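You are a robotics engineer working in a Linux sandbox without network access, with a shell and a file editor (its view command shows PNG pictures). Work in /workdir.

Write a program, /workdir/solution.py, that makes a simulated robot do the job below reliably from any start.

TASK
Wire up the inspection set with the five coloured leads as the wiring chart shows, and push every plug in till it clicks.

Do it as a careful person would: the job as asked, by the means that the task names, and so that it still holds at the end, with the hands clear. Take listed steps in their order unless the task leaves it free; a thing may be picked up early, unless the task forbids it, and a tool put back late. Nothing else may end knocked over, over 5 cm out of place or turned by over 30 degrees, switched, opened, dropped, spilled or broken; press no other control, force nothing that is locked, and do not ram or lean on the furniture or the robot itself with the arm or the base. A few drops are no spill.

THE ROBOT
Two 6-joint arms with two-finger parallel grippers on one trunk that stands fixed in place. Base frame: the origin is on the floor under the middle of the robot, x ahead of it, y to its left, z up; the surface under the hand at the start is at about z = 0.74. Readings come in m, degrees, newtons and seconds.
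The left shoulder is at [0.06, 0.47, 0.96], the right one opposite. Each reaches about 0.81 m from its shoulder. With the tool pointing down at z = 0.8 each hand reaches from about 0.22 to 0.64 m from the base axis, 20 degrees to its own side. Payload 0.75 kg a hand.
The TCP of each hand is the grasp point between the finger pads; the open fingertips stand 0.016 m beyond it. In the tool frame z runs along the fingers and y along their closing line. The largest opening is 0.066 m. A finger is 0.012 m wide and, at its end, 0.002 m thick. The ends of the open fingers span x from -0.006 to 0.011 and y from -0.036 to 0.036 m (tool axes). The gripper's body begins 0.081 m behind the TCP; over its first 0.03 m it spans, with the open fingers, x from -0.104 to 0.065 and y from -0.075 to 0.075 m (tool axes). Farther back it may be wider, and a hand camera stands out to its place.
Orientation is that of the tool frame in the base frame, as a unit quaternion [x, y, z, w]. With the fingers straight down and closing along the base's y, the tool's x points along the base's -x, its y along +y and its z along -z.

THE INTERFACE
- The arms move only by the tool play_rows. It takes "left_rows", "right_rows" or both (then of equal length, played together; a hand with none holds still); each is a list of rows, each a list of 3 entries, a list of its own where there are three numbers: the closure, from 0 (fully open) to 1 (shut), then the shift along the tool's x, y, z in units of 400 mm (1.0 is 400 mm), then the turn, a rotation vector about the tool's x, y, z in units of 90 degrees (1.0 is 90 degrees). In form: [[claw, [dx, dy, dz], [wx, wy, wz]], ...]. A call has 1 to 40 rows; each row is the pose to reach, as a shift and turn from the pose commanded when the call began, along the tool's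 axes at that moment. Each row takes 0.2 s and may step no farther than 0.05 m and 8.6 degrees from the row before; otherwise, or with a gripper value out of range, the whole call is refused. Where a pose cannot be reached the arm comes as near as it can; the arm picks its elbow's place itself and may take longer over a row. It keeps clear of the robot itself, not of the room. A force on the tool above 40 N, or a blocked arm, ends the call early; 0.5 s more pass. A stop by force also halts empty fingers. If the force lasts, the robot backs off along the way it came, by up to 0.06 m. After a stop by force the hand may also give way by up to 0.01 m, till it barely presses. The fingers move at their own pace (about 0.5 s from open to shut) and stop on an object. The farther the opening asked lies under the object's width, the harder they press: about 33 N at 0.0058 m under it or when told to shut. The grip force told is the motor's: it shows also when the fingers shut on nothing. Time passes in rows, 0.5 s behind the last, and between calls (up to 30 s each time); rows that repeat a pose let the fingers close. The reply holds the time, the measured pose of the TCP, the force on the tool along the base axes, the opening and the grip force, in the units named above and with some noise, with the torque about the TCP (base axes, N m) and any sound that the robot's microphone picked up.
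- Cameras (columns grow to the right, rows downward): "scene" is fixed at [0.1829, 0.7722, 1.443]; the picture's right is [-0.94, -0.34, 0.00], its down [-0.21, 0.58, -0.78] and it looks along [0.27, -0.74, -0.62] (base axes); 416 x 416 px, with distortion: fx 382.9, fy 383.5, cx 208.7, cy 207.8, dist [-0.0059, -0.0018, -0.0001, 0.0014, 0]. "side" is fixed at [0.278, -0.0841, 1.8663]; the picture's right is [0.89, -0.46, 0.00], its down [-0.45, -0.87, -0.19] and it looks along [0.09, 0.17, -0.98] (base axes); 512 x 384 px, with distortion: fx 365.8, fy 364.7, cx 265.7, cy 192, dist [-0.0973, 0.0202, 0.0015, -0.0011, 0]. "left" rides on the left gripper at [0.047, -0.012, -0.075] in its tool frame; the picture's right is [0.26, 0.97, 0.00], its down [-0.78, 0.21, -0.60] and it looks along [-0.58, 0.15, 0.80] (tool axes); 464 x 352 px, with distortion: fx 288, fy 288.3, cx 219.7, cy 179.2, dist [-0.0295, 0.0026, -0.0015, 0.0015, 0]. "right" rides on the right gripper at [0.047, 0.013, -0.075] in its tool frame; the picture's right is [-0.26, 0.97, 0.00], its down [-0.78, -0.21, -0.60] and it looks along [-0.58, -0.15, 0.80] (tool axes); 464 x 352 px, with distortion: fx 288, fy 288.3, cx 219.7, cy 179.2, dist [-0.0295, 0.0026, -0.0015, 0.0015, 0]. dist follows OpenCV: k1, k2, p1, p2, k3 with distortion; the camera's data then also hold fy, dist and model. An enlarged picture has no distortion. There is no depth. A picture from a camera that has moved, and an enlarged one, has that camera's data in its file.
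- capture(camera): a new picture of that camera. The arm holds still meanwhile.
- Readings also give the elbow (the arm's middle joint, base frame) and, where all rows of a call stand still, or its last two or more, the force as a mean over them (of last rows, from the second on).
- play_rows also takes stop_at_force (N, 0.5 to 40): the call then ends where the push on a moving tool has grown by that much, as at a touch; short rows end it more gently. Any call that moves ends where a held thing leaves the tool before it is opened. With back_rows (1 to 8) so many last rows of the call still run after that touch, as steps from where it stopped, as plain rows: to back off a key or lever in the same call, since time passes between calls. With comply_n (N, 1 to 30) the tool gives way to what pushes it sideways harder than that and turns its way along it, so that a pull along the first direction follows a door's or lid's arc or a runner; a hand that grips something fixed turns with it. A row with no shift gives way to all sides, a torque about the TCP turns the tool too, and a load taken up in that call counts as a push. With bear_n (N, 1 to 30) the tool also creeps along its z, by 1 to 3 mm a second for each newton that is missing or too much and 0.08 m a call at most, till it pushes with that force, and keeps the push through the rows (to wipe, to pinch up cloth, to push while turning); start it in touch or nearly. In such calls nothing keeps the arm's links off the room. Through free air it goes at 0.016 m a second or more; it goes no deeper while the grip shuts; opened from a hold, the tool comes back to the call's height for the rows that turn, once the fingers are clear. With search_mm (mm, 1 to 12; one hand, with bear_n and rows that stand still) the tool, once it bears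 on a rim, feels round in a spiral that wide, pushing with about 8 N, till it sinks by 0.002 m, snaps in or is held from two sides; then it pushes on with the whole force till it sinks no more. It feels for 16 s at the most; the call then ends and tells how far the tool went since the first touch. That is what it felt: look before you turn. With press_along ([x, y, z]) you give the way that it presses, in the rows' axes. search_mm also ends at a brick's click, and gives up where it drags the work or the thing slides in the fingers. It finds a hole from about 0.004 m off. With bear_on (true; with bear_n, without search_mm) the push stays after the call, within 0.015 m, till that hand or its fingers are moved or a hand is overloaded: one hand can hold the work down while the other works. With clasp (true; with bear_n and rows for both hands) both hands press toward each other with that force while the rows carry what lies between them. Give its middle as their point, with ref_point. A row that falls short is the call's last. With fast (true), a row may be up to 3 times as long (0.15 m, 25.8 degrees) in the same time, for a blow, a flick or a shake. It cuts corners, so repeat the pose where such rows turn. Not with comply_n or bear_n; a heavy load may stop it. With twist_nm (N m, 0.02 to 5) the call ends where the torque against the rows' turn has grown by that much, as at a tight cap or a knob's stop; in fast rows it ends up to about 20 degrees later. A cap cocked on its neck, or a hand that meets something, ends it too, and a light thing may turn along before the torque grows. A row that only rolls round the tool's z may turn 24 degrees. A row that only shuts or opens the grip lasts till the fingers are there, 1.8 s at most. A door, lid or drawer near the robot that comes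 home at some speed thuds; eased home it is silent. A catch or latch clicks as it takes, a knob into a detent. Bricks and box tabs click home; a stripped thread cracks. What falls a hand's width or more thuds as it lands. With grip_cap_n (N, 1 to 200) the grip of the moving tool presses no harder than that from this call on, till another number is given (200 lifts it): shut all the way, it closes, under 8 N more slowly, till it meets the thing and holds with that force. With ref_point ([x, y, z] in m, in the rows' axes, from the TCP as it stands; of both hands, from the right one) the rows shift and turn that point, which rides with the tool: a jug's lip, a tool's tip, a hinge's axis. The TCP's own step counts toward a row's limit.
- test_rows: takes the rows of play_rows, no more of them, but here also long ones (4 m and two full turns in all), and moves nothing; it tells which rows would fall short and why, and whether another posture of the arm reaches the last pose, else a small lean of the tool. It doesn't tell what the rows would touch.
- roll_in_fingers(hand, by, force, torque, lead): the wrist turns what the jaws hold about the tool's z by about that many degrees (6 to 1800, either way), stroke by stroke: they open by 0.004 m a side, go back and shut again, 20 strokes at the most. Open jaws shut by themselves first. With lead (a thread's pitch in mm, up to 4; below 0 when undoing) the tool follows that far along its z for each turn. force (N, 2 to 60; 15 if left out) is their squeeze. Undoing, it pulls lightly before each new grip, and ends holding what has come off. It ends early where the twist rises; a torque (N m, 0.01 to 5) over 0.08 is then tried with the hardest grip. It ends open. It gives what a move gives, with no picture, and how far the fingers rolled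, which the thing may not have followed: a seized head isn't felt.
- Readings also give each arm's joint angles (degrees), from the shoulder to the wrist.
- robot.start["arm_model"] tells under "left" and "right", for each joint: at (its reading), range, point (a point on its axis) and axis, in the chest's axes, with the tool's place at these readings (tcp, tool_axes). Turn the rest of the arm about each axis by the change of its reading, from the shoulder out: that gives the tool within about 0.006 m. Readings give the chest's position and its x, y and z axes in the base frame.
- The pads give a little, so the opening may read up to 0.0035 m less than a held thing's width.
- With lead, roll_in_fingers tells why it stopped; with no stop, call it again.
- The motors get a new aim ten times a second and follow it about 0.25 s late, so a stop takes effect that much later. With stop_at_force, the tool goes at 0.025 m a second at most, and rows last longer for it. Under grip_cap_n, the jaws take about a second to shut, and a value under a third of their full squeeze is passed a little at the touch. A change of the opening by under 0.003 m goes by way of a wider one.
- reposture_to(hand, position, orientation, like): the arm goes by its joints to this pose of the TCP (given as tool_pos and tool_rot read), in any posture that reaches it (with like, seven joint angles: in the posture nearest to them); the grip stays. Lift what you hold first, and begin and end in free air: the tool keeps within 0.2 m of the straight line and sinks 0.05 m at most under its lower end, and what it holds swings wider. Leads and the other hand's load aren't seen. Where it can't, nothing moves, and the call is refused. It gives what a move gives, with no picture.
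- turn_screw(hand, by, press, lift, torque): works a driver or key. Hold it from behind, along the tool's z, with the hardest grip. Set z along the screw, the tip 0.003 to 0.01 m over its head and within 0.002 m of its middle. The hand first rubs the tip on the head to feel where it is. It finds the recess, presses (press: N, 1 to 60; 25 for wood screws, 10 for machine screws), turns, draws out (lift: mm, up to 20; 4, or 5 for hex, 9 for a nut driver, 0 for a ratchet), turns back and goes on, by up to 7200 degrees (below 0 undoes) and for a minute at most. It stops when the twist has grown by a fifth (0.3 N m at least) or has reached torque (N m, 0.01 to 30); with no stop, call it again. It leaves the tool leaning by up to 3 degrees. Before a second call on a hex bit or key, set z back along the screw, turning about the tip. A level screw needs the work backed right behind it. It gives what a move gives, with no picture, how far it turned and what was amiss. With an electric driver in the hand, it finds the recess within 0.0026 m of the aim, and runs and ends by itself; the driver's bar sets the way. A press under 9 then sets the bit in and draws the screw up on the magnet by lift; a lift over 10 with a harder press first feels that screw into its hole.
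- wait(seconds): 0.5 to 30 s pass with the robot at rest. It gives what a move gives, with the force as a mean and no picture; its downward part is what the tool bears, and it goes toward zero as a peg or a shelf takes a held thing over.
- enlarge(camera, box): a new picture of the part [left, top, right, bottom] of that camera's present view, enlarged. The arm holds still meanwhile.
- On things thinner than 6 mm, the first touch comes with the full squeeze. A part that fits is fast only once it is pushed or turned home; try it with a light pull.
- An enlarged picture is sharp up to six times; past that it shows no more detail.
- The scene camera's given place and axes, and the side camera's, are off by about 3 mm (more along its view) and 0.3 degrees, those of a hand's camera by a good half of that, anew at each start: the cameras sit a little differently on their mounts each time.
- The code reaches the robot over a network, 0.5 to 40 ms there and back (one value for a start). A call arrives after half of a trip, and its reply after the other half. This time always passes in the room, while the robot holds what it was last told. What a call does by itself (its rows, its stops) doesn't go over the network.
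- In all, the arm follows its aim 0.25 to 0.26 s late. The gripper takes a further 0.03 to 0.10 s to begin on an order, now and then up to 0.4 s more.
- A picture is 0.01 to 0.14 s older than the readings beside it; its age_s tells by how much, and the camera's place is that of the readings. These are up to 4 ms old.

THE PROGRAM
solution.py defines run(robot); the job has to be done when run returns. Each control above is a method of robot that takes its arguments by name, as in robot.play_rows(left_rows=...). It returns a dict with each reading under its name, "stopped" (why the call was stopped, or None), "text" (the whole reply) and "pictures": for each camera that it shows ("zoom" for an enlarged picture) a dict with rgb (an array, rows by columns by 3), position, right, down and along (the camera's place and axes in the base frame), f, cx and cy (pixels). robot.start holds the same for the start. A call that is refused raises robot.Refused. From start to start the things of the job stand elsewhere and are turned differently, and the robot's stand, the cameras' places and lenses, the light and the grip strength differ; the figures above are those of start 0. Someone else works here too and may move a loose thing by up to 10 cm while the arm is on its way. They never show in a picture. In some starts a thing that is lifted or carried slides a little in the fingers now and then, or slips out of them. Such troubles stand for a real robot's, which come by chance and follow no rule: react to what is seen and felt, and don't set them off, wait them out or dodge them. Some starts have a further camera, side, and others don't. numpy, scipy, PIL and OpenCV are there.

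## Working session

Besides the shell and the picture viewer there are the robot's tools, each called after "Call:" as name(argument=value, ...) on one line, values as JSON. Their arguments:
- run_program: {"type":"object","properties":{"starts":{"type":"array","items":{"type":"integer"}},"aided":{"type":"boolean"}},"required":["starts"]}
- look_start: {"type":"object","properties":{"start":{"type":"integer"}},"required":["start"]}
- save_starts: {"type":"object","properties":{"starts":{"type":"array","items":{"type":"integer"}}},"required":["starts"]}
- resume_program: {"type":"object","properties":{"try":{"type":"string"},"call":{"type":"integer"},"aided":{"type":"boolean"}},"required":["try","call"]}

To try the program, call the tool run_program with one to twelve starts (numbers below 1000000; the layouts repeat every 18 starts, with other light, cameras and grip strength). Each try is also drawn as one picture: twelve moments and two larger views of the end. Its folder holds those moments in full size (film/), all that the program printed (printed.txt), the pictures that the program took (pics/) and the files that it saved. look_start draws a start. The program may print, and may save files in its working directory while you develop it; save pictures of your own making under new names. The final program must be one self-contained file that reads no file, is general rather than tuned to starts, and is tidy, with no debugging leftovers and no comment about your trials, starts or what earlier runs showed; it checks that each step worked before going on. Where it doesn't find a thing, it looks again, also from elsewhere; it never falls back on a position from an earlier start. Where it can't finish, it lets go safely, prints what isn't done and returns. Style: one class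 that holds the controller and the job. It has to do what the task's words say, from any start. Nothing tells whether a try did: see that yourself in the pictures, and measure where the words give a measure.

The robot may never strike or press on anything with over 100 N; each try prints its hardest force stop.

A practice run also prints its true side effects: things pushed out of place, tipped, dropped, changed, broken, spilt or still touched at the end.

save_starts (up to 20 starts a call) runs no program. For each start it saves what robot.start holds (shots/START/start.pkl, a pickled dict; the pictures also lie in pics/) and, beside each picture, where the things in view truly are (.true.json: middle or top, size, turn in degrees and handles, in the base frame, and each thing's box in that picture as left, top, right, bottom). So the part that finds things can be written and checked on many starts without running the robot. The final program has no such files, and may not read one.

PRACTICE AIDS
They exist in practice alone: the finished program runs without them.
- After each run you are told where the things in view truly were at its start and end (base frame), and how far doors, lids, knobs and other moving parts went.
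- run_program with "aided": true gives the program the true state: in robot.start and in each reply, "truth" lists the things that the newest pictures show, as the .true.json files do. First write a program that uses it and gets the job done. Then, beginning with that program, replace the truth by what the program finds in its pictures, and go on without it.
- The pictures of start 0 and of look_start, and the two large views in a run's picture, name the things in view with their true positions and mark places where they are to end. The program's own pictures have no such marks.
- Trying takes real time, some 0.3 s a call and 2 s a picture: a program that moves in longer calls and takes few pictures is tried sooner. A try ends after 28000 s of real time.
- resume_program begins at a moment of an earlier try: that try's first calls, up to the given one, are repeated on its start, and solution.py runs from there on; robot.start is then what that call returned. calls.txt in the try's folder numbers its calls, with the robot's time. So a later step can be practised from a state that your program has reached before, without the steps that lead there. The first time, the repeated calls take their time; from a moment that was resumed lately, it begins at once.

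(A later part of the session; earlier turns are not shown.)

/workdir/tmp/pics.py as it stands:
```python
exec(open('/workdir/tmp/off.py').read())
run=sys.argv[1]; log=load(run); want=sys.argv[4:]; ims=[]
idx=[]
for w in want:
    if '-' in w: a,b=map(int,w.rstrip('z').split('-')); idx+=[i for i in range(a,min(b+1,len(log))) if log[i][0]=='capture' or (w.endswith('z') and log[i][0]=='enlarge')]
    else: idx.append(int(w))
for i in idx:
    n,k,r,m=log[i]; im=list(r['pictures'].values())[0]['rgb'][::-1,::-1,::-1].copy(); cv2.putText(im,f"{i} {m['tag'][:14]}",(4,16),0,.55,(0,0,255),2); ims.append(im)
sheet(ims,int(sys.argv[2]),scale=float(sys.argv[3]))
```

```bash
cd /workdir; cat src/f_job.py tmp/dev.py; cat tmp/build.sh; ls runs | tail -5
```

```text
    # ---------------------------------------------------------------- looking round

    def study_row(self):
        """Shows the face plates to both hands from several sides; tells whether each hand has made them out."""
        stations = ((0.33, 0.18, 0.93, 48, 0), (0.42, 0.05, 0.87, 40, 0), (0.44, 0.33, 0.87, 22, 0),
                    (0.44, 0.2, 0.86, 28, -20), (0.36, 0.1, 0.9, 45, 0), (0.38, 0.28, 0.9, 35, 10))
        for arm in self.arms.values():
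            side, good = np.sign(arm.shoulder[1]), 0
            for x, y, z, tilt, heading in stations:
                if good < 4:
                    self.travel(arm, tool_pose([x, y * side, z], np.radians(tilt), np.radians(heading * side)))
                    good += self.study_plates(self.look(arm))
            if good < 2:
                return False
        return True

    def look_down(self, place, arm=None, turned=0.0):
        """Brings a hand's camera over a place on the table and notes the plugs there."""
        for arm in [arm] if arm else sorted(self.arms.values(), key=lambda a: abs(a.shoulder[1] - place[1])):
            side = np.sign(arm.shoulder[1])
            for tilt, heading in grid([-10, 0, 10, 20, 30], [0, -25]):
                target = tool_pose([*place[:2], TABLE_Z], np.radians(tilt), np.radians(heading * side) + turned)
                target = target @ pose([0.035, 0, -0.2])
                if self.strain(arm, target) < 3:
                    self.rise(arm, 0.85)
                    arm.claw = 0.0
                    self.travel(arm, target)
                    return self.note_plugs(arm)
        return None

    def survey(self, turned):
        """Looks over the table, the likeliest places first, till all the loose plugs are known."""
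        row = device_frames(self.state)[2]
        places = list(apply(row, grid([-0.06, -0.13, -0.2, -0.27], np.arange(-0.52, 0.53, 0.13), [0])))
        while places:
            lacking = [colour for colour in PLUGS if self.missing(colour)]
            if not lacking:
                return
            ends = list(self.ends(lacking[0]).values()) or [self.home(k) for k in self.open_sockets(lacking[0])]
            likely = self.last_seen.get(lacking[0], np.mean([end[:3, 3] for end in ends], 0) - [0.04, 0, 0])
            place = places.pop(np.argmin([np.linalg.norm((place - likely)[:2]) for place in places]))
            self.look_down(place, turned=turned)

    # ---------------------------------------------------------------- taking hold

    def sight_plug(self, arm, colour, plug, reach):
        """Measures a lying plug anew from close by; gives the picture and the plug's pose, or None."""
        view = self.look(arm)
        self.study_plates(view)
        fit = self.lying_plug(view, self.tinted(view, colour), colour, plug[:3, 3],
                              heading_of(plug) + np.radians([-12, -6, 0, 6, 12]), reach)
        return view, fit.pose if fit.match > 0.55 and fit.seen > 0.5 else None

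    def close_on(self, arm, frame, hold, thickness):
        """Lowers the open fingers round a thing and shuts them; tells whether they hold that thickness."""
        arm.claw = claw_for(thickness + 0.013)
        for _ in range(4):
            if not self.move(arm, frame @ hold, step=0.008):
                return False
            miss = apply(inverse(frame), self.tool(arm)[:3, 3]) - hold[:3, 3]
            if (np.abs(miss) < [0.003, 0.0015, 0.0012]).all():
                break
        self.grip(arm, 0.0)
        return abs(arm.width + 0.001 - thickness) < 0.0022

    def take(self, arm, colour, plug, hold):
        """Grips a plug whose pose was just measured, and notes how it sits in the fingers."""
        square = pose(plug[:3, 3], turn(2, heading_of(plug)))
        if not self.close_on(arm, square, hold, PLUGS[colour][0]):
            self.let_go(arm)
            return False
        sitting = inverse(self.tool(arm)) @ plug
        pitch = np.arctan2(sitting[2, 0], sitting[0, 0])
        sitting = pose(sitting[:3, 3] * [1, 0, 1], turn(1, -pitch))
        arm.held = SimpleNamespace(colour=colour, pose=inverse(self.seat(arm)) @ sitting)
        return True

    def let_go(self, arm):
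        """Takes the load off the hand, opens it a little and draws it back."""
        self.send(arm, [arm.q + arm.lag[:, 0]] * 2)
        arm.held = None
        self.grip(arm, max(arm.width, 0.012) + 0.013)
        self.move(arm, self.tool(arm) @ pose([0, 0, -0.045]), step=0.012)

    def held_plug(self, arm):
        return self.tool(arm) @ self.seat(arm) @ arm.held.pose

    def watch(self, arm):
        """Measures the row and how the plug sits in the fingers; tells whether the plug is still held."""
        held = arm.held
        if arm.width < 0.6 * min(PLUGS[held.colour][:2]):
            return False
        view = self.look(arm)
        self.study_plates(view)
        close = self.look_closely(arm, view, apply(self.held_plug(arm), [-0.008, 0, 0]), 3)
        to_close = inverse(close.from_tool) @ arm.mount
        image, guess = self.tinted(close, held.colour), to_close @ held.pose
        spread = [0.004, 0.001, 0.003, 0.01, 0.12, 0.015]
        fit = fit_plug(close, image, held.colour, guess, guess, spread)
        if fit.match < 0.7:
            turned = [guess @ pose(axes=turn(1, pitch)) for pitch in np.radians(np.arange(-35, 36, 5))]
            shifts = grid(np.arange(-0.016, 0.0161, 0.001), [0], np.arange(-0.007, 0.0071, 0.001)) @ guess[:3, :3].T
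            for start in likeliest_plugs(close, image, held.colour, turned, shifts)[:4]:
                other = fit_plug(close, image, held.colour, start, start, spread)
                fit = other if other.match > fit.match + 0.05 else fit
        if fit.match > 0.45:
            held.pose = inverse(to_close) @ fit.pose
        held.match = fit.match
        return True

    def carry(self, arm, plug):
        """Moves the held plug to a pose; tells whether it got there without its lead catching."""
        target = plug @ inverse(self.seat(arm) @ arm.held.pose)
        for _ in range(3):
            if self.move(arm, target, stop_at_force=14):
                return True
            if not self.reply["stopped"] or np.linalg.norm(self.reply[arm.hand + "_force"]) > 12:
                break
        return False

    def put_down(self, arm, spot):
        """Lays the held plug on the table at a place."""
        colour = arm.held.colour
        self.carry(arm, shifted(spot, [0, 0, CARRY_Z - 0.02 - spot[2, 3]]))
        target = spot @ inverse(self.seat(arm) @ arm.held.pose)
        lowest = apply(target, hand_points(0.015))[:, 2].min()
        self.carry(arm, shifted(spot, [0, 0, max(TABLE_Z + 0.002 - lowest, 0.001)]))
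        self.loose[colour].append(level(self.held_plug(arm), colour))
        self.let_go(arm)

    def pull_clear(self, views, colour, plug):
        """Drags a plug out from under other leads, by its body or by a free stretch of its own lead."""
        count = self.leads_near(views, colour, plug, own=False)
        stations = [(plug, PLUGS[colour][0], PLUGS[colour][1], 0.0022)]
        stations += [(frame, LEAD_THICKNESS, LEAD_THICKNESS, 0.0003) for frame in self.trace_lead(views[0], colour, plug)]
        anchors = [self.home(k) for k in self.seated if SOCKETS[k].colour == colour]
        options = []
        for rank, (frame, width, height, gap) in enumerate(stations):
            way = self.holds(frame, height, gap=gap)
            if way is None:
                continue
            hindrance = count(finger_room(frame, way.hold, width + 0.013))
            for angle, length in grid(np.radians([0, 30, -30, 60, -60, 90, -90]), [0.045, 0.07, 0.095]):
                drag = frame[:3, :3] @ turn(2, angle) @ [-length, 0, 0]
                end, rest = shifted(frame, drag), shifted(plug, drag)
                if (end[0, 3] < 0.25 or self.clearance(end @ way.hold, 0.03) < 0.003
                        or any(span(rest, anchor) > 0.87 * LEAD_LENGTH for anchor in anchors)):
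                    continue
                passed = sum(count(finger_room(shifted(frame, share * drag), way.hold, width)) for share in (0.33, 0.67, 1))
                cost = 0.3 * min(hindrance, 60) + 0.03 * passed + 0.03 * count(head_room(rest, colour))
                cost += 3 * self.crowding(colour, rest) + 0.25 * rank + abs(angle) + 10 * length
                options.append((cost + 0.3 * self.strain(way.arm, end @ way.hold), way, frame, width, drag))
        cost, way, frame, width, drag = min(options, key=lambda option: option[0], default=(np.inf,) * 5)
        if cost > 17:
            return False
        arm = way.arm
        self.rise(arm, 0.85)
        arm.claw = claw_for(width + 0.02)
        self.travel(arm, frame @ way.hold @ pose(HOVER))
        view, seen = self.sight_plug(arm, colour, plug, 0.01)
        if seen is not None:
            frame = shifted(frame, (seen[:3, 3] - plug[:3, 3]) * [1, 1, 0])
        self.move(arm, frame @ way.hold @ pose([0, 0, -0.02]))
        if self.close_on(arm, frame, way.hold, width):
            self.move(arm, shifted(self.tool(arm), drag + 0.003 * UP), stop_at_force=12)
        self.let_go(arm)
        return True

    # ---------------------------------------------------------------- plugging in

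    def tip_place(self, arm, k):
        """Where the held plug's tip is in a socket's frame."""
        tip = apply(self.held_plug(arm), [HALF_BODY + PLUGS[arm.held.colour][2], 0, 0])
        return apply(inverse(socket_frames(self.state)[k]), tip)

    def square_to(self, k, tip):
        """The pose of a plug that is square to its socket, with its tip at a place in the socket's frame."""
        return self.home(k) @ pose(np.array(tip) - [PLUGS[SOCKETS[k].colour][2], 0, 0])

    def bring_tip(self, arm, k, tip, **options):
        return self.move(arm, self.square_to(k, tip) @ inverse(self.seat(arm) @ arm.held.pose), **options)

    def line_up(self, arm, k, offset):
        """Brings the tip just before a socket, guided by pictures."""
        for stand in (0.012, 0.006):
            if not (self.bring_tip(arm, k, [-stand, *offset]) and self.watch(arm)):
                return False
        for _ in range(4):
            self.bring_tip(arm, k, [-0.002, *offset])
            if np.linalg.norm(self.tip_place(arm, k)[1:] - offset) < 0.0008:
                break
        return np.linalg.norm(self.tip_place(arm, k)[1:] - offset) < 0.003

    def push_home(self, arm, k, offset):
        """Pushes the plug along the socket's axis, harder whenever it stalls, till it clicks."""
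        length, axis = PLUGS[arm.held.colour][2], socket_frames(self.state)[k][:3, 0]
        clicks, force = self.clicks, 1.0
        for _ in range(14):
            depth = self.tip_place(arm, k)[0]
            moved = self.bring_tip(arm, k, [min(depth + 0.004, length + 0.002), *offset], push=force * axis)
            now = self.tip_place(arm, k)[0]
            if self.clicks > clicks:
                return True
            force += 4 * (now - depth < 0.0015)
            felt = -np.dot(self.reply[arm.hand + "_force"], axis)
            if not moved or felt > (28 if now > 0.003 else 17) or force > 26 or now > length + 0.005:
                break
        return False

    def plug_in(self, arm, k):
        """Tries the held plug in a socket, a little to one side after a miss, till it clicks."""
        for offset in np.array([(0, 0), (0, 0), (0, 1.5), (0, -1.5), (1.5, 0), (-1.5, 0)]) / 1000:
            if self.line_up(arm, k, offset) and self.push_home(arm, k, offset):
                return True
            self.bring_tip(arm, k, [-0.008, *offset], step=0.006)
            if not self.watch(arm):
                break
        return False

    def gap_at(self, arm, k):
        """How far a plug stands out of a socket, and its pose, by a picture; None where none is seen in it."""
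        colour = SOCKETS[k].colour
        view = self.look(arm)
        self.study_plates(view)
        close = self.look_closely(arm, view, self.home(k)[:3, 3], 3)
        to_camera, image = inverse(self.camera(close)), self.tinted(close, colour)
        home = to_camera @ self.home(k)
        shifts = grid(np.arange(-0.012, 0.0021, 0.001), *[np.arange(-0.002, 0.0021, 0.001)] * 2) @ home[:3, :3].T
        turned = [home @ pose(axes=turn(0, roll)) for roll in np.radians([0, -15, 15, -30, 30, 45])]
        fits = [fit_plug(close, image, colour, start, start, [0.003, 0.001, 0.001, 0.1, 0.03, 0.03])
                for start in likeliest_plugs(close, image, colour, turned, shifts)[:3]]
        fit = max(fits, key=lambda other: other.match)
        if fit.match < 0.5 or not shows_colour(close, fit.pose, colour):
            return None, None
        return -(inverse(home) @ fit.pose)[0, 3], self.camera(close) @ fit.pose

    def wire(self, k):
        """Does the next step toward filling a socket; tells whether it got anywhere."""
        colour = SOCKETS[k].colour
        width, height, _ = PLUGS[colour]
        plug = self.ends(colour)[k]
        direct = self.holds(plug, height, self.home(k))
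        way = direct or self.holds(plug, height)
        self.last_seen[colour] = plug[:3, 3]
        steep = self.look_down(plug[:3, 3], way and way.arm) or self.look_down(plug[:3, 3])
        fresh = [other for other in steep.plugs[colour] if apart(other, plug) < 0.015
                 and other[:3, 0] @ plug[:3, 0] > 0.97] if steep else []
        if not fresh:
            self.loose[colour] = [other for other in self.loose[colour] if other is not plug]
            return False
        if way is None:
            return self.pull_clear([steep], colour, fresh[0])
        arm, hold = way.arm, way.hold
        arm.claw = claw_for(width + 0.022)
        self.travel(arm, fresh[0] @ hold @ pose(HOVER))
        view, plug = self.sight_plug(arm, colour, fresh[0], 0.015)
        if plug is None:
            return False
        square = level(plug, colour)
        count = self.leads_near([steep, view], colour, square, own=True)
        if count(np.vstack([finger_room(square, hold, width + 0.013), head_room(square, colour)])) > 8 + 10 * self.drags[k]:
            self.drags[k] += 1
            return self.pull_clear([steep, view], colour, square)
        self.move(arm, square @ hold @ pose([0.002, 0, -0.025]))
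        view, plug = self.sight_plug(arm, colour, square, 0.006)
        if plug is None or not self.take(arm, colour, plug, hold):
            return False
        self.loose[colour] = [other for other in self.loose[colour] if other is not fresh[0]]
        return self.deliver(arm, k, square, direct is not None)

    def deliver(self, arm, k, origin, direct):
        """Takes the held plug to its socket, or to a place from which the other hand can."""
        colour = arm.held.colour
        free = self.rise(arm, CARRY_Z, stop_at_force=14) and self.watch(arm)
        if free and direct:
            free = self.carry(arm, self.square_to(k, [-0.018, 0, 0.035])) and self.watch(arm)
            if free and self.plug_in(arm, k):
                self.let_go(arm)
                self.seated.add(k)
                gap, _ = self.gap_at(arm, k)
                return True
        if arm.width < 0.6 * min(PLUGS[colour][:2]):
            self.last_seen[colour] = self.tool(arm)[:3, 3]
            self.let_go(arm)
            return False
        self.rise(arm, CARRY_Z - 0.01, stop_at_force=14)
        spot = self.resting_place(arm, k) if free else None
        if spot is None or not self.carry(arm, shifted(spot, [0, 0, CARRY_Z - spot[2, 3]])):
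            spot = origin
        self.put_down(arm, spot)
        return spot is not origin and not direct

    def do_job(self):
        for arm in self.arms.values():
            self.anchor(arm)
            self.park(arm)
        if not self.study_row():
            return
        for attempt in range(45):
            self.survey(turned=(0.0, 0.5, -0.5)[attempt % 3] * (self.setbacks.max() > 2))
            k = self.next_socket()
            if k is None:
                break
            colour = SOCKETS[k].colour
            self.setbacks[k] += not self.wire(k)
            if k in self.seated and self.loose[colour]:
                self.last_seen[colour] = self.loose[colour][0][:3, 3]
                self.look_down(self.last_seen[colour])
        for arm in self.arms.values():
            self.park(arm)


import pickle, json, traceback
np.set_printoptions(precision=2,suppress=True,linewidth=220)
LOG=open('dev.txt','w',buffering=1)
def say(*a): print(*a,file=LOG)
class Proxy:
    def __init__(s,robot): s.r=robot; s.start=robot.start; s.Refused=robot.Refused; s.log=[('start',{},robot.start,None)]; s.tag=''; s.W=None; s.truth=robot.start.get('truth')
    def __getattr__(s,n):
        f=getattr(s.r,n)
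        def g(**k):
            r=f(**k)
            if r.get('truth') is not None and r.get('pictures'): s.truth=r['truth']
            W=s.W
            s.log.append((n,k,r,dict(tag=s.tag,state=W.state.copy(),cov=W.cov.astype(np.float32) if n in('capture','enlarge') else None)))
            return r
        return g
    def save(s): pickle.dump(s.log,open('log.pkl','wb'))
class Dev(Wiring):
    def __init__(s,robot):
        s.p=Proxy(robot); s.p.W=s; Wiring.__init__(s,s.p)
    def send(s,arm,commands,**o):
        ok=Wiring.send(s,arm,commands,**o)
        if not ok: say('!STOP',len(s.p.log)-1,s.p.tag,s.reply['stopped'][:110],s.reply[arm.hand+'_force'])
        if s.reply.get('heard'): say('  heard',len(s.p.log)-1,s.reply['heard'],s.reply[arm.hand+'_force'])
        return ok
    def follow(s,arm,path,*a,**k):
        ok=Wiring.follow(s,arm,path,*a,**k)
        T=forward(arm,arm.q)[0]; G=forward(arm,path[-1])[0]; e=(T-G)[:3,3]*1000
        say('     mv' if np.linalg.norm(e)<15 else '!far',len(s.p.log)-1,arm.hand[0],s.p.tag,'err',e.round(1),'F',s.reply[arm.hand+'_force'],'q',np.degrees(arm.q).round())
        return ok
    def make_view(s,arm,pic):
        s.p.log[-1][3].update(seated=set(s.seated),held=arm.held and (arm.held.colour,arm.held.pose.copy()),loose={c:list(v) for c,v in s.loose.items()})
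        return Wiring.make_view(s,arm,pic)
    def leads_near(s,*a,**k):
        f=Wiring.leads_near(s,*a,**k)
        if not k['own']: return f
        def g(p):
            n=f(p); say('  cover',len(s.p.log)-1,n); return n
        return g
def PP(T): return f"({T[0,3]*1000:.0f},{T[1,3]*1000:.0f},{np.degrees(heading_of(T)):.0f})"
def brief(v):
    if isinstance(v,np.ndarray) and v.shape==(4,4): return PP(v)
    if isinstance(v,SimpleNamespace): return getattr(v,'hand','ns')[0]
    if isinstance(v,np.ndarray): return str((v*1000).round(1))
    if isinstance(v,(list,tuple)): return '['+' '.join(brief(x) for x in v)+']'
    if isinstance(v,float): return f'{v:.4f}'
    return str(v)
def trace(name,level,post=None):
    f=getattr(Wiring,name)
    def g(s,*a,**k):
        old=s.p.tag; s.p.tag=name; n0=len(s.p.log)
        if level==0: say(f'{name} {n0}',*map(brief,a))
        try: r=f(s,*a,**k)
        finally: s.p.tag=old
        say(' '*level+('' if level else '=')+f'{name} {n0}-{len(s.p.log)-1}',*(map(brief,a) if level else []),'->',brief(r),post(s,r,*a) if post else '')
        return r
    setattr(Dev,name,g)
def _watch(s,r,a):
    if not r: return a.width
    G=s.seat(a)@a.held.pose
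    return f"m{a.held.match:.2f} grip {(G[:3,3]*1000).round(1)} tilt {np.degrees(np.arctan2(G[2,0],-G[0,0])):.1f} w{a.width}"
trace('wire',0); trace('study_row',1,lambda s,r:s.state[ROW]*1000)
trace('note_plugs',3,lambda s,r,a:' '.join(c[0]+PP(p) for c in r.plugs for p in r.plugs[c]))
trace('watch',3,_watch); trace('line_up',2,lambda s,r,a,k,o:s.tip_place(a,k)*1000); trace('push_home',2,lambda s,r,a,k,o:s.tip_place(a,k)*1000)
trace('close_on',2,lambda s,r,a,*x:a.width)
for n in('pull_clear','put_down','resting_place','gap_at'): trace(n,1)
for n in('sight_plug','carry','let_go'): trace(n,3)
def run(robot):
    m=Dev(robot)
    try: m.do_job()
    except Exception: traceback.print_exc(); traceback.print_exc(file=LOG)
    finally: m.p.save(); say('seated',sorted(m.seated)); print('seated',sorted(m.seated))
cd /workdir; cat src/*.py tmp/dev.py > solution.py; cd tmp; python3 -c "
import sys; sys.dont_write_bytecode=True; sys.path.insert(0,'/workdir'); import solution"; rm -f dev.txt
008_start0
009_start0
010_start0
011_start0
011_start2
```

```bash
cd /workdir; grep -v '     mv' runs/011_start0/dev.txt | cut -c1-170 | head -230
```

```text
 study_row 5-22 -> True [540.52  58.99  11.23  41.18  41.49  41.93  41.87  41.9 ]
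   note_plugs 26-26 l -> n r(488,295,39) r(447,345,40)
   note_plugs 28-30 l -> n r(447,346,40) r(488,296,40) w(457,168,19) w(479,107,20) y(476,63,10)
   note_plugs 32-33 l -> n w(479,109,20) w(457,169,20) y(477,65,10) y(489,1,9) g(435,-112,-7)
   note_plugs 36-38 r -> n g(426,-177,-7) g(434,-113,-7) b(333,-231,12)
   note_plugs 40-40 r -> n g(427,-175,-6) b(347,-293,11) b(335,-229,11)
wire 41 1
   note_plugs 43-45 l -> n r(487,295,40) r(447,345,39)
   sight_plug 48-48 l red (487,295,40) 0.0150 -> [n (489,296,40)] 
  cover 48 0
   sight_plug 50-50 l red (489,296,40) 0.0060 -> [n (488,296,40)] 
  close_on 51-52 l (488,296,40) (-0,0,180) 0.0140 -> True 0.0129
   watch 54-55 l -> True m0.62 grip [ 4.1  1.  11.8] tilt 19.2 w0.0129
   carry 56-56 l (495,312,0) -> True 
   watch 57-58 l -> True m0.78 grip [ 3.9  0.4 11.5] tilt 19.2 w0.0129
   watch 60-61 l -> True m0.80 grip [ 4.1  0.6 11.5] tilt 19.1 w0.0129
   watch 63-64 l -> True m0.80 grip [ 4.4  0.9 11.5] tilt 19.3 w0.0129
  line_up 59-68 l 1 [0. 0.] -> True [-1.88 -0.29  0.32]
  heard 73 snap [-12.4, 3.3, 3.6]
  push_home 69-73 l 1 [0. 0.] -> True [ 9.97  0.62 -1.21]
   let_go 74-76 l -> None 
 gap_at 77-78 l 1 -> [0.0001 (523,313,1)] 
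=wire 41-78 -> True 
   note_plugs 81-83 l -> n r(483,373,8)
wire 84 0
   note_plugs 85-86 l -> n r(482,372,8)
   sight_plug 89-89 l red (482,372,8) 0.0150 -> [n (484,373,8)] 
  cover 89 0
   sight_plug 91-91 l red (484,373,8) 0.0060 -> [n (484,373,8)] 
  close_on 92-93 l (484,373,8) (1,0,180) 0.0140 -> True 0.0129
   watch 95-96 l -> True m0.75 grip [ 5.1  0.7 11.2] tilt 15.9 w0.0129
   carry 97-97 l (494,417,0) -> True 
   watch 98-99 l -> True m0.78 grip [ 4.9  0.8 10.9] tilt 15.8 w0.0129
   watch 101-102 l -> True m0.75 grip [ 4.8  0.6 10.9] tilt 15.6 w0.0129
   watch 104-105 l -> True m0.75 grip [ 4.7  0.7 10.8] tilt 15.6 w0.0129
  line_up 100-106 l 0 [0. 0.] -> True [-2.58 -0.15 -0.76]
  heard 111 snap [-13.2, 1.7, 2.3]
  push_home 107-111 l 0 [0. 0.] -> True [10.76  0.83 -1.1 ]
   let_go 112-114 l -> None 
 gap_at 115-116 l 0 -> [-0.0003 (522,417,2)] 
=wire 84-116 -> True 
wire 117 3
   note_plugs 119-120 l -> n w(478,108,19) w(456,168,20) y(487,0,10) y(476,64,10)
   sight_plug 123-123 l white (478,108,19) 0.0150 -> [n (478,108,20)] 
  cover 123 20
   sight_plug 127-127 l white (478,108,20) 0.0100 -> [n (477,108,20)] 
  close_on 129-130 l (477,108,20) (-2,0,180) 0.0130 -> True 0.0118
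   let_go 132-134 l -> None 
 pull_clear 124-134 [n n] white (478,108,20) -> True 
=wire 117-134 -> True 
wire 135 3
   note_plugs 137-138 l -> n w(439,115,20) w(454,168,16) y(487,0,10) y(476,64,10)
=wire 135-138 -> False 
wire 139 2
   note_plugs 140-140 l -> n w(440,115,20) w(454,168,16) y(488,1,11) y(476,64,10)
   sight_plug 143-143 l white (454,168,16) 0.0150 -> [n (455,168,16)] 
  cover 143 0
   sight_plug 145-145 l white (455,168,16) 0.0060 -> [n (454,167,16)] 
  close_on 146-147 l (454,167,16) (-2,0,180) 0.0130 -> True 0.012
   watch 149-150 l -> True m0.47 grip [ 3.1  0.7 13.8] tilt 23.3 w0.012
   carry 151-151 l (491,253,0) -> True 
   watch 152-153 l -> True m0.62 grip [ 4.1  0.3 12.2] tilt 24.9 w0.012
   watch 155-156 l -> True m0.75 grip [ 4.4  0.3 12.7] tilt 24.7 w0.012
   watch 158-159 l -> True m0.78 grip [ 4.   0.4 12.7] tilt 24.8 w0.0119
  line_up 154-163 l 2 [0. 0.] -> True [-1.95  0.44 -1.89]
  heard 168 snap [-12.4, 6.0, 6.3]
  push_home 164-168 l 2 [0. 0.] -> True [14.43  0.15 -0.56]
   let_go 169-171 l -> None 
 gap_at 172-173 l 2 -> [-0.0003 (523,253,0)] 
=wire 139-173 -> True 
   note_plugs 176-176 l -> n w(470,113,-29) y(476,64,10)
wire 177 9
   note_plugs 179-179 r -> n b(346,-291,11) b(334,-227,11)
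   sight_plug 182-182 r blue (346,-291,11) 0.0150 -> [n (347,-291,11)] 
  cover 182 0
   sight_plug 184-184 r blue (347,-291,11) 0.0060 -> [n (347,-291,11)] 
  close_on 185-186 r (347,-291,11) (3,0,180) 0.0170 -> True 0.0157
   watch 188-189 r -> True m0.75 grip [ 6.4 -0.2 11. ] tilt 10.3 w0.0157
   carry 190-190 r (501,-347,0) -> True 
   watch 191-192 r -> True m0.82 grip [ 6.9 -0.2 10.6] tilt 10.5 w0.0157
   watch 194-195 r -> True m0.82 grip [ 6.8 -0.1 10.9] tilt 8.0 w0.0157
   watch 197-198 r -> True m0.82 grip [ 6.8 -0.2 11. ] tilt 7.9 w0.0157
  line_up 193-201 r 9 [0. 0.] -> True [-1.71  0.27  0.48]
  push_home 202-206 r 9 [0. 0.] -> False [6.53 0.35 0.18]
   watch 208-209 r -> True m0.82 grip [ 6.4 -0.2 10.6] tilt 8.7 w0.0157
   watch 211-212 r -> True m0.82 grip [ 7.  -0.2 10.7] tilt 10.0 w0.0157
   watch 214-215 r -> True m0.80 grip [ 6.6  0.  10.8] tilt 10.2 w0.0157
  line_up 210-217 r 9 [0. 0.] -> True [-3.04  0.59  0.49]
  push_home 218-222 r 9 [0. 0.] -> False [ 8.23  0.56 -0.41]
   watch 224-225 r -> True m0.82 grip [ 6.7 -0.2 10.5] tilt 9.0 w0.0157
   watch 227-228 r -> True m0.85 grip [ 6.8 -0.3 10.6] tilt 8.5 w0.0157
   watch 230-231 r -> True m0.85 grip [ 6.8 -0.1 10.8] tilt 8.9 w0.0157
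  line_up 226-234 r 9 [0.  1.5] -> True [-3.45  0.41  1.63]
  push_home 235-243 r 9 [0.  1.5] -> False [ 6.79  0.39 -0.16]
   watch 245-246 r -> True m0.82 grip [ 6.6 -0.1 10.7] tilt 8.6 w0.0157
   watch 248-249 r -> True m0.80 grip [ 6.8 -0.2 10.4] tilt 7.9 w0.0157
   watch 251-252 r -> True m0.82 grip [ 6.9 -0.3 10.6] tilt 8.5 w0.0157
  line_up 247-253 r 9 [ 0.  -1.5] -> True [-0.72  0.48 -1.45]
  push_home 254-258 r 9 [ 0.  -1.5] -> False [ 6.58  0.25 -0.58]
   watch 260-261 r -> True m0.82 grip [ 6.7 -0.  10.6] tilt 6.5 w0.0157
   watch 263-264 r -> True m0.80 grip [ 6.7 -0.2 10.6] tilt 5.8 w0.0157
   watch 266-267 r -> True m0.80 grip [ 7.  -0.1 10.7] tilt 6.1 w0.0157
  line_up 262-268 r 9 [1.5 0. ] -> True [-1.94  1.74  0.67]
  push_home 269-272 r 9 [1.5 0. ] -> False [4.87 0.57 0.49]
   watch 274-275 r -> True m0.82 grip [ 6.9 -0.3 10.6] tilt 5.8 w0.0157
   watch 277-278 r -> True m0.82 grip [ 6.9 -0.4 10.4] tilt 5.9 w0.0157
   watch 280-281 r -> True m0.82 grip [ 7.  -0.4 10.9] tilt 5.9 w0.0157
  line_up 276-285 r 9 [-1.5  0. ] -> True [-2.5 -0.6  1. ]
!STOP 291 push_home stopped in row 5 (right hand): the force on the tool passed its limit at 40 N (the readings are from after the [-5.1, -1.0, 6.7]
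  push_home 286-291 r 9 [-1.5  0. ] -> False [4.5  0.21 0.74]
   watch 293-294 r -> True m0.80 grip [ 7.  -0.2 10.6] tilt 7.0 w0.0157
 resting_place 295-294 r 9 -> (471,-350,0) 
   carry 295-295 r (471,-350,0) -> True 
   carry 296-296 r (471,-350,0) -> True 
   carry 297-297 r (471,-350,0) -> True 
   let_go 298-300 r -> None 
 put_down 296-300 r (471,-350,0) -> None 
=wire 177-300 -> False 
wire 301 3
   note_plugs 305-306 l -> n w(469,113,-30) y(488,1,10) y(476,64,10)
   sight_plug 309-309 l white (469,113,-30) 0.0150 -> [n (470,113,-30)] 
  cover 309 0
   sight_plug 311-311 l white (470,113,-30) 0.0060 -> [n (470,113,-30)] 
  close_on 312-313 l (470,113,-30) (-0,0,180) 0.0130 -> True 0.0116
   watch 315-316 l -> True m0.62 grip [ 5.1  0.1 15. ] tilt 26.2 w0.0116
   carry 317-317 l (492,148,0) -> True 
   watch 318-319 l -> True m0.88 grip [ 5.4  0.5 13.2] tilt 20.2 w0.0116
   watch 321-322 l -> True m0.80 grip [ 5.2  0.4 13.4] tilt 20.2 w0.0116
   watch 324-325 l -> True m0.90 grip [ 5.3  0.5 13.4] tilt 18.2 w0.0116
  line_up 320-326 l 3 [0. 0.] -> True [-2.57 -0.09  0.18]
  heard 332 snap [-11.8, 3.7, 2.5]
  push_home 327-332 l 3 [0. 0.] -> True [13.69 -0.24 -0.12]
   let_go 333-335 l -> None 
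 gap_at 336-337 l 3 -> [0.0010 (523,148,1)] 
=wire 301-337 -> True 
wire 338 4
   note_plugs 340-341 l -> n y(487,1,10) y(476,65,10)
   sight_plug 344-344 l yellow (476,65,10) 0.0150 -> [n (478,65,11)] 
  cover 344 0
   sight_plug 346-346 l yellow (478,65,11) 0.0060 -> [n (477,65,10)] 
  close_on 347-348 l (477,65,10) (-2,0,180) 0.0130 -> True 0.0116
   watch 350-351 l -> True m0.70 grip [ 6.2  0.4 10.2] tilt 25.8 w0.0116
   carry 352-352 l (492,88,0) -> True 
   watch 353-354 l -> True m0.85 grip [ 6.7  0.4 10.1] tilt 25.8 w0.0116
   watch 356-357 l -> True m0.85 grip [ 6.8  0.6 10.3] tilt 25.7 w0.0116
   watch 359-360 l -> True m0.88 grip [ 6.8  0.6 10.4] tilt 25.6 w0.0116
  line_up 355-364 l 4 [0. 0.] -> True [-1.03  0.06 -0.36]
  heard 369 snap [-13.2, 10.5, 4.1]
  push_home 365-369 l 4 [0. 0.] -> True [13.77 -0.31 -0.49]
   let_go 370-372 l -> None 
 gap_at 373-374 l 4 -> [0.0000 (524,88,1)] 
=wire 338-374 -> True 
   note_plugs 377-377 l -> n y(490,2,-4) g(434,-114,-7)
wire 378 5
   note_plugs 380-381 r -> n g(433,-112,-7) g(426,-176,-7) b(353,-207,68)
   sight_plug 384-384 r green (433,-112,-7) 0.0150 -> [n (435,-112,-7)] 
  cover 384 0
   sight_plug 386-386 r green (435,-112,-7) 0.0060 -> [n (435,-112,-7)] 
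  close_on 387-388 r (435,-112,-7) (-2,0,180) 0.0160 -> True 0.0146
   watch 390-391 r -> True m0.78 grip [ 4.7 -0.5 10.9] tilt 25.7 w0.0146
 resting_place 392-391 r 5 -> (446,-75,-26) 
   carry 392-392 r (446,-75,-26) -> True 
   carry 393-393 r (446,-75,-26) -> True 
   carry 394-394 r (446,-75,-26) -> True 
   let_go 395-397 r -> None 
 put_down 393-397 r (446,-75,-26) -> None 
=wire 378-397 -> True 
wire 398 8
   note_plugs 400-400 r -> n g(428,-173,-25) g(448,-74,-22)
=wire 398-400 -> False 
wire 401 9
   note_plugs 402-402 r -> n g(429,-172,-25) b(474,-349,9) b(353,-206,68)
=wire 401-402 -> False 
wire 403 8
   note_plugs 404-404 r -> n g(448,-74,-21) g(428,-172,-25)
   sight_plug 407-407 r green (428,-172,-25) 0.0150 -> [n (430,-174,-26)] 
  cover 407 0
   sight_plug 409-409 r green (430,-174,-26) 0.0060 -> [n (430,-174,-26)] 
  close_on 410-411 r (430,-174,-26) (-2,0,180) 0.0160 -> True 0.015
   watch 413-414 r -> True m0.65 grip [ 4.8 -0.4 10.1] tilt 25.1 w0.015
   carry 415-415 r (496,-227,1) -> True 
   watch 416-417 r -> True m0.88 grip [ 4.8 -0.6 10.3] tilt 25.0 w0.015
   watch 419-420 r -> True m0.82 grip [ 4.8 -0.5 10.1] tilt 25.1 w0.015
   watch 422-423 r -> True m0.82 grip [ 4.8 -0.2 10. ] tilt 25.0 w0.015
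  line_up 418-424 r 8 [0. 0.] -> True [-1.73 -0.34  0.08]
  heard 430 snap [-14.3, -3.3, 1.7]
  push_home 425-430 r 8 [0. 0.] -> True [13.93  0.67 -0.1 ]
   let_go 431-433 r -> None 
 gap_at 434-435 r 8 -> [-0.0014 (529,-226,1)] 
=wire 403-435 -> True 
   note_plugs 438-438 r -> n g(462,-78,33)
wire 439 7
   note_plugs 440-441 r -> n y(490,3,-3) g(462,-78,34)
   sight_plug 444-444 r yellow (490,3,-3) 0.0150 -> [n (492,2,-4)] 
  cover 444 0
   sight_plug 446-446 r yellow (492,2,-4) 0.0060 -> [n (491,2,-3)] 
  close_on 447-448 r (491,2,-3) (-4,0,180) 0.0130 -> True 0.0118
   watch 450-451 r -> True m0.72 grip [ 5.3 -0.2 10.5] tilt 34.9 w0.0118
   carry 452-452 r (494,-132,1) -> True 
   watch 453-454 r -> True m0.80 grip [ 6.3 -0.3 10.8] tilt 31.5 w0.0117
   watch 456-457 r -> True m0.80 grip [ 6.1 -0.4 10.5] tilt 31.3 w0.0117
   watch 459-460 r -> True m0.75 grip [ 6.  -0.6 10.8] tilt 31.1 w0.0117
  line_up 455-464 r 7 [0. 0.] -> True [-1.86  0.08 -0.64]
  heard 470 snap [-10.9, -2.8, 2.9]
  push_home 465-470 r 7 [0. 0.] -> True [14.88  0.33 -0.57]
   let_go 471-473 r -> None 
 gap_at 474-475 r 7 -> [-0.0016 (528,-131,0)] 
=wire 439-475 -> True 
wire 476 5
   note_plugs 478-478 r -> n g(462,-78,33)
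   sight_plug 481-481 r green (462,-78,33) 0.0150 -> [n (463,-77,34)] 
  cover 481 0
   sight_plug 483-483 r green (463,-77,34) 0.0060 -> [n (463,-77,34)] 
  close_on 484-485 r (463,-77,34) (-0,0,180) 0.0160 -> True 0.015
   watch 487-488 r -> True m0.62 grip [ 2.7 -0.5 11.8] tilt 21.6 w0.015
 resting_place 489-488 r 5 -> (471,-25,0) 
   carry 489-489 r (471,-25,0) -> True 
   carry 490-490 r (471,-25,0) -> True 
   carry 491-491 r (471,-25,0) -> True 
   let_go 492-494 r -> None 
 put_down 490-494 r (471,-25,0) -> None 
=wire 476-494 -> True 
wire 495 5
   note_plugs 498-498 l -> n g(474,-21,41)
=wire 495-498 -> False 
wire 499 5
   note_plugs 501-501 r -> n g(473,-21,41)
   sight_plug 504-504 r green (473,-21,41) 0.0150 -> [n (473,-20,41)] 
  cover 504 0
   sight_plug 506-506 r green (473,-20,41) 0.0060 -> [n (473,-20,41)] 
```

```bash
cd /workdir; grep -v '     mv' runs/011_start0/dev.txt | grep -v 'watch\|carry\|let_go\|sight_plug' | cut -c1-150 | awk '/^wire 499/{p=1} p' | head -130; sed -n '/line_up 193-201/,/push_home 218/p' runs/011_start0/dev.txt | cut -c1-150
```

```text
wire 499 5
   note_plugs 501-501 r -> n g(473,-21,41)
  cover 504 0
  close_on 507-508 r (473,-20,41) (-2,0,180) 0.0160 -> True 0.015
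 resting_place 512-511 r 5 -> (471,-25,0) 
 put_down 513-517 r (471,-25,0) -> None 
=wire 499-517 -> True 
wire 518 5
   note_plugs 521-521 l -> n g(469,-27,41)
=wire 518-521 -> False 
wire 522 5
   note_plugs 524-524 r -> n g(469,-27,41)
  cover 527 0
  close_on 530-531 r (468,-26,41) (-2,0,180) 0.0160 -> True 0.0148
 resting_place 535-534 r 5 -> (471,-25,0) 
 put_down 536-540 r (471,-25,0) -> None 
=wire 522-540 -> True 
wire 541 5
   note_plugs 544-544 l -> n g(471,-27,40)
=wire 541-544 -> False 
wire 545 9
   note_plugs 547-547 r -> n b(473,-348,8)
  cover 550 0
  close_on 553-554 r (474,-348,8) (1,0,180) 0.0170 -> True 0.0161
  line_up 561-567 r 9 [0. 0.] -> True [-2.46 -0.53 -0.31]
  heard 571 snap [-22.0, -3.9, 4.9]
  push_home 568-571 r 9 [0. 0.] -> True [ 9.12  0.43 -0.48]
 gap_at 575-576 r 9 -> [0.0005 (527,-345,0)] 
=wire 545-576 -> True 
   note_plugs 579-579 r -> n b(371,-166,69)
wire 580 5
   note_plugs 581-581 r -> n g(471,-26,40)
  cover 584 0
  close_on 587-588 r (470,-25,40) (-2,0,180) 0.0160 -> True 0.0148
 resting_place 592-591 r 5 -> (471,-25,0) 
 put_down 593-597 r (471,-25,0) -> None 
=wire 580-597 -> True 
wire 598 5
   note_plugs 601-601 l -> n g(467,-22,42)
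=wire 598-601 -> False 
wire 602 5
   note_plugs 604-605 r -> n g(467,-22,42) b(372,-167,72)
  cover 608 0
  close_on 611-612 r (467,-21,42) (-2,0,180) 0.0160 -> True 0.0148
 resting_place 616-615 r 5 -> (471,-25,0) 
 put_down 617-621 r (471,-25,0) -> None 
=wire 602-621 -> True 
wire 622 5
   note_plugs 625-625 l -> n g(468,-26,42)
=wire 622-625 -> False 
wire 626 5
   note_plugs 628-629 r -> n g(468,-25,42) b(372,-167,72)
  cover 632 0
  close_on 635-636 r (468,-24,42) (-2,0,180) 0.0160 -> True 0.015
 resting_place 640-639 r 5 -> (471,-25,0) 
 put_down 641-645 r (471,-25,0) -> None 
=wire 626-645 -> True 
wire 646 5
   note_plugs 649-649 l -> n g(470,-27,40)
=wire 646-649 -> False 
wire 650 5
   note_plugs 652-653 r -> n g(470,-27,40) b(372,-167,72)
  cover 656 0
  close_on 659-660 r (470,-26,40) (-2,0,180) 0.0160 -> True 0.0149
 resting_place 664-663 r 5 -> (470,-25,0) 
 put_down 665-669 r (470,-25,0) -> None 
=wire 650-669 -> True 
wire 670 5
   note_plugs 673-673 l -> n g(471,-25,40)
=wire 670-673 -> False 
wire 674 5
   note_plugs 676-676 r -> n g(471,-24,41)
  cover 679 0
  close_on 682-683 r (471,-23,41) (-2,0,180) 0.0160 -> True 0.0151
 resting_place 687-686 r 5 -> (470,-25,0) 
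 put_down 688-692 r (470,-25,0) -> None 
=wire 674-692 -> True 
wire 693 5
   note_plugs 696-696 l -> n g(468,-25,41)
=wire 693-696 -> False 
wire 697 5
   note_plugs 699-699 r -> n g(468,-25,41) b(372,-168,73)
  cover 702 0
  close_on 705-707 r (468,-24,41) (-2,0,180) 0.0160 -> True 0.015
 resting_place 711-710 r 5 -> (470,-25,0) 
 put_down 712-716 r (470,-25,0) -> None 
=wire 697-716 -> True 
wire 717 5
   note_plugs 720-720 l -> n g(470,-23,40)
=wire 717-720 -> False 
wire 721 5
   note_plugs 723-724 r -> n g(470,-23,41) b(372,-167,73)
  cover 727 0
  close_on 730-732 r (469,-22,41) (-2,0,180) 0.0160 -> True 0.0149
 resting_place 736-735 r 5 -> (470,-25,0) 
 put_down 737-741 r (470,-25,0) -> None 
=wire 721-741 -> True 
wire 742 5
   note_plugs 745-745 l -> n g(467,-27,41)
=wire 742-745 -> False 
wire 746 5
   note_plugs 748-749 r -> n g(467,-27,41) b(372,-168,73)
  cover 752 0
  close_on 755-756 r (467,-26,41) (-2,0,180) 0.0160 -> True 0.0147
 resting_place 760-759 r 5 -> (470,-25,0) 
 put_down 761-765 r (470,-25,0) -> None 
=wire 746-765 -> True 
wire 766 5
   note_plugs 769-769 l -> n g(467,-29,39)
=wire 766-769 -> False 
wire 770 5
   note_plugs 772-772 r -> n g(467,-29,39) b(372,-168,73)
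  cover 775 0
  close_on 778-780 r (467,-28,39) (-2,0,180) 0.0160 -> True 0.0147
 resting_place 784-783 r 5 -> (470,-25,0) 
 put_down 785-789 r (470,-25,0) -> None 
=wire 770-789 -> True 
wire 790 5
   note_plugs 793-793 l -> n g(465,-26,42)
=wire 790-793 -> False 
wire 794 5
   note_plugs 796-796 r -> n g(465,-25,42) b(372,-168,74)
  cover 799 0
  close_on 802-803 r (465,-24,42) (-2,0,180) 0.0160 -> True 0.0148
 resting_place 807-806 r 5 -> (470,-25,0) 
 put_down 808-812 r (470,-25,0) -> None 
=wire 794-812 -> True 
wire 813 5
   note_plugs 816-816 l -> n g(465,-25,42)
=wire 813-816 -> False 
  line_up 193-201 r 9 [0. 0.] -> True [-1.71  0.27  0.48]
     mv 202 r push_home err [-0.1 -0.4  0.5] F [-8.6, -1.9, 3.5] q [15. 35. 93. -3. 45. 16.]
     mv 203 r push_home err [-1.7  0.   0.9] F [-9.7, -2.1, 4.9] q [15. 35. 92. -3. 46. 16.]
     mv 204 r push_home err [-3.2  0.4  0.7] F [-13.0, -2.0, 4.5] q [15. 35. 92. -2. 46. 16.]
     mv 205 r push_home err [-2.6  0.4  0.4] F [-19.9, -1.2, 6.7] q [15. 35. 91. -2. 46. 16.]
     mv 206 r push_home err [-3.7  0.3  0.4] F [-29.1, -2.7, 6.5] q [15. 35. 91. -2. 46. 16.]
  push_home 202-206 r 9 [0. 0.] -> False [6.53 0.35 0.18]
     mv 207 r wire err [-3.3 -1.5 -4.2] F [5.0, 0.9, -2.0] q [15. 33. 96. -3. 43. 17.]
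   watch 208-209 r -> True m0.82 grip [ 6.4 -0.2 10.6] tilt 8.7 w0.0157
     mv 210 r line_up err [-0.2  0.2 -1.4] F [5.2, 1.7, -2.6] q [16. 32. 98. -3. 42. 17.]
   watch 211-212 r -> True m0.82 grip [ 7.  -0.2 10.7] tilt 10.0 w0.0157
     mv 213 r line_up err [ 1.5 -0.7  1.4] F [1.4, 0.8, -2.3] q [16. 32. 97. -4. 40. 18.]
   watch 214-215 r -> True m0.80 grip [ 6.6  0.  10.8] tilt 10.2 w0.0157
     mv 216 r line_up err [ 0.1 -0.8  3.2] F [-4.2, -2.0, 1.5] q [15. 32. 97. -4. 40. 17.]
     mv 217 r line_up err [-1.   0.5  0.5] F [-4.5, -1.4, 0.0] q [16. 33. 97. -4. 40. 17.]
  line_up 210-217 r 9 [0. 0.] -> True [-3.04  0.59  0.49]
     mv 218 r push_home err [ 0.5  0.8 -0.3] F [-6.5, -1.1, 2.3] q [15. 33. 96. -3. 41. 17.]
     mv 219 r push_home err [-1.4  0.7 -0.1] F [-11.5, -2.6, 4.8] q [15. 34. 95. -3. 42. 17.]
     mv 220 r push_home err [-2.8  0.5 -0.2] F [-14.4, -2.2, 6.3] q [15. 34. 94. -3. 42. 17.]
     mv 221 r push_home err [-0.9  0.6 -0.2] F [-25.0, -3.0, 7.5] q [15. 35. 94. -3. 42. 17.]
     mv 222 r push_home err [-2.6  0.6 -0.2] F [-32.5, -6.4, 10.7] q [15. 35. 93. -3. 43. 17.]
  push_home 218-222 r 9 [0. 0.] -> False [ 8.23  0.56 -0.41]
```

```bash
cd /workdir; sed -n '/^wire 545/,/=wire 545/p' runs/011_start0/dev.txt | cut -c1-150; python3 tmp/pics.py 011_start0 3 1 197 198 208 209 565 566; ls runs/011_start0 runs/011_start0/film | head -30
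```

```text
wire 545 9
     mv 545 l wire err [ 0.2 -1.   0.5] F [3.8, -1.6, 0.6] q [ 22. -17. 123.  -3.  67.  23.]
     mv 546 r wire err [-2.4  0.8 -8.9] F [-5.3, -1.7, -0.5] q [15. 24. 81.  1. 86. 15.]
   note_plugs 547-547 r -> n b(473,-348,8)
     mv 548 r wire err [ 2.5  0.4 -0. ] F [4.3, 1.8, -1.4] q [ 18.  13. 117.  -6.  35.  14.]
     mv 549 r wire err [ 0.3 -0.3 -0.7] F [1.2, 1.3, 3.3] q [ 18.  17. 119.  -6.  30.  15.]
   sight_plug 550-550 r blue (473,-348,8) 0.0150 -> [n (474,-348,8)] 
  cover 550 0
     mv 551 r wire err [ 0.2 -0.2  1. ] F [-2.6, -0.9, 1.4] q [ 18.  25. 115.  -8.  26.  15.]
   sight_plug 552-552 r blue (474,-348,8) 0.0060 -> [n (474,-348,8)] 
     mv 553 r close_on err [ 1.4 -1.2 -0.8] F [-3.6, -0.8, 0.6] q [ 17.  30. 112.  -7.  23.  15.]
  close_on 553-554 r (474,-348,8) (1,0,180) 0.0170 -> True 0.0161
     mv 555 r wire err [ 0.5  0.  -0.1] F [-0.7, 0.6, -3.7] q [ 17.  22. 111.  -5.  32.  12.]
   watch 556-557 r -> True m0.82 grip [ 6.   0.4 10.4] tilt 14.2 w0.0161
     mv 558 r carry err [-1.  -1.2 -0.5] F [-3.9, -1.6, 0.6] q [ 17.  25. 104.  -7.  38.  21.]
   carry 558-558 r (501,-346,0) -> True 
   watch 559-560 r -> True m0.93 grip [ 6.4  0.6 10.6] tilt 15.4 w0.0161
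     mv 561 r line_up err [0.  0.9 0.3] F [0.2, 0.2, 2.1] q [ 17.  30. 104.  -9.  32.  23.]
   watch 562-563 r -> True m0.93 grip [ 6.7  0.5 11.3] tilt 11.6 w0.016
     mv 564 r line_up err [-0.3  0.1 -0.2] F [-4.8, -1.5, 1.2] q [16. 32. 99. -6. 38. 20.]
   watch 565-566 r -> True m0.82 grip [ 6.2  0.5 11.1] tilt 10.6 w0.016
     mv 567 r line_up err [-0.5 -0.5 -0.3] F [-4.4, -1.4, 0.8] q [16. 33. 97. -5. 40. 19.]
  line_up 561-567 r 9 [0. 0.] -> True [-2.46 -0.53 -0.31]
     mv 568 r push_home err [-0.5 -1.5  0.1] F [-6.4, -0.7, 1.2] q [16. 33. 96. -5. 41. 19.]
     mv 569 r push_home err [-2.9 -0.4 -1. ] F [-13.5, -1.3, 4.5] q [16. 34. 95. -5. 42. 19.]
     mv 570 r push_home err [ 1.   0.4 -0.3] F [-13.0, -2.1, 2.8] q [16. 34. 95. -5. 41. 19.]
  heard 571 snap [-22.0, -3.9, 4.9]
     mv 571 r push_home err [-1.7  0.3 -0.4] F [-22.0, -3.9, 4.9] q [16. 34. 94. -5. 42. 18.]
  push_home 568-571 r 9 [0. 0.] -> True [ 9.12  0.43 -0.48]
     mv 574 r let_go err [-0.6 -0.7 -2.2] F [3.1, 1.5, -1.6] q [16. 29. 95. -4. 47. 18.]
   let_go 572-574 r -> None 
 gap_at 575-576 r 9 -> [0.0005 (527,-345,0)] 
=wire 545-576 -> True 
runs/011_start0:
calls.txt
dev.txt
film
film.png
log.pkl
pics
printed.txt
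solution.py

runs/011_start0/film:
00_0s.png
01_62s.png
02_108s.png
03_174s.png
04_277s.png
05_433s.png
06_603s.png
07_826s.png
08_1024s.png
09_1267s.png
10_1486s.png
11_1783s.png
```

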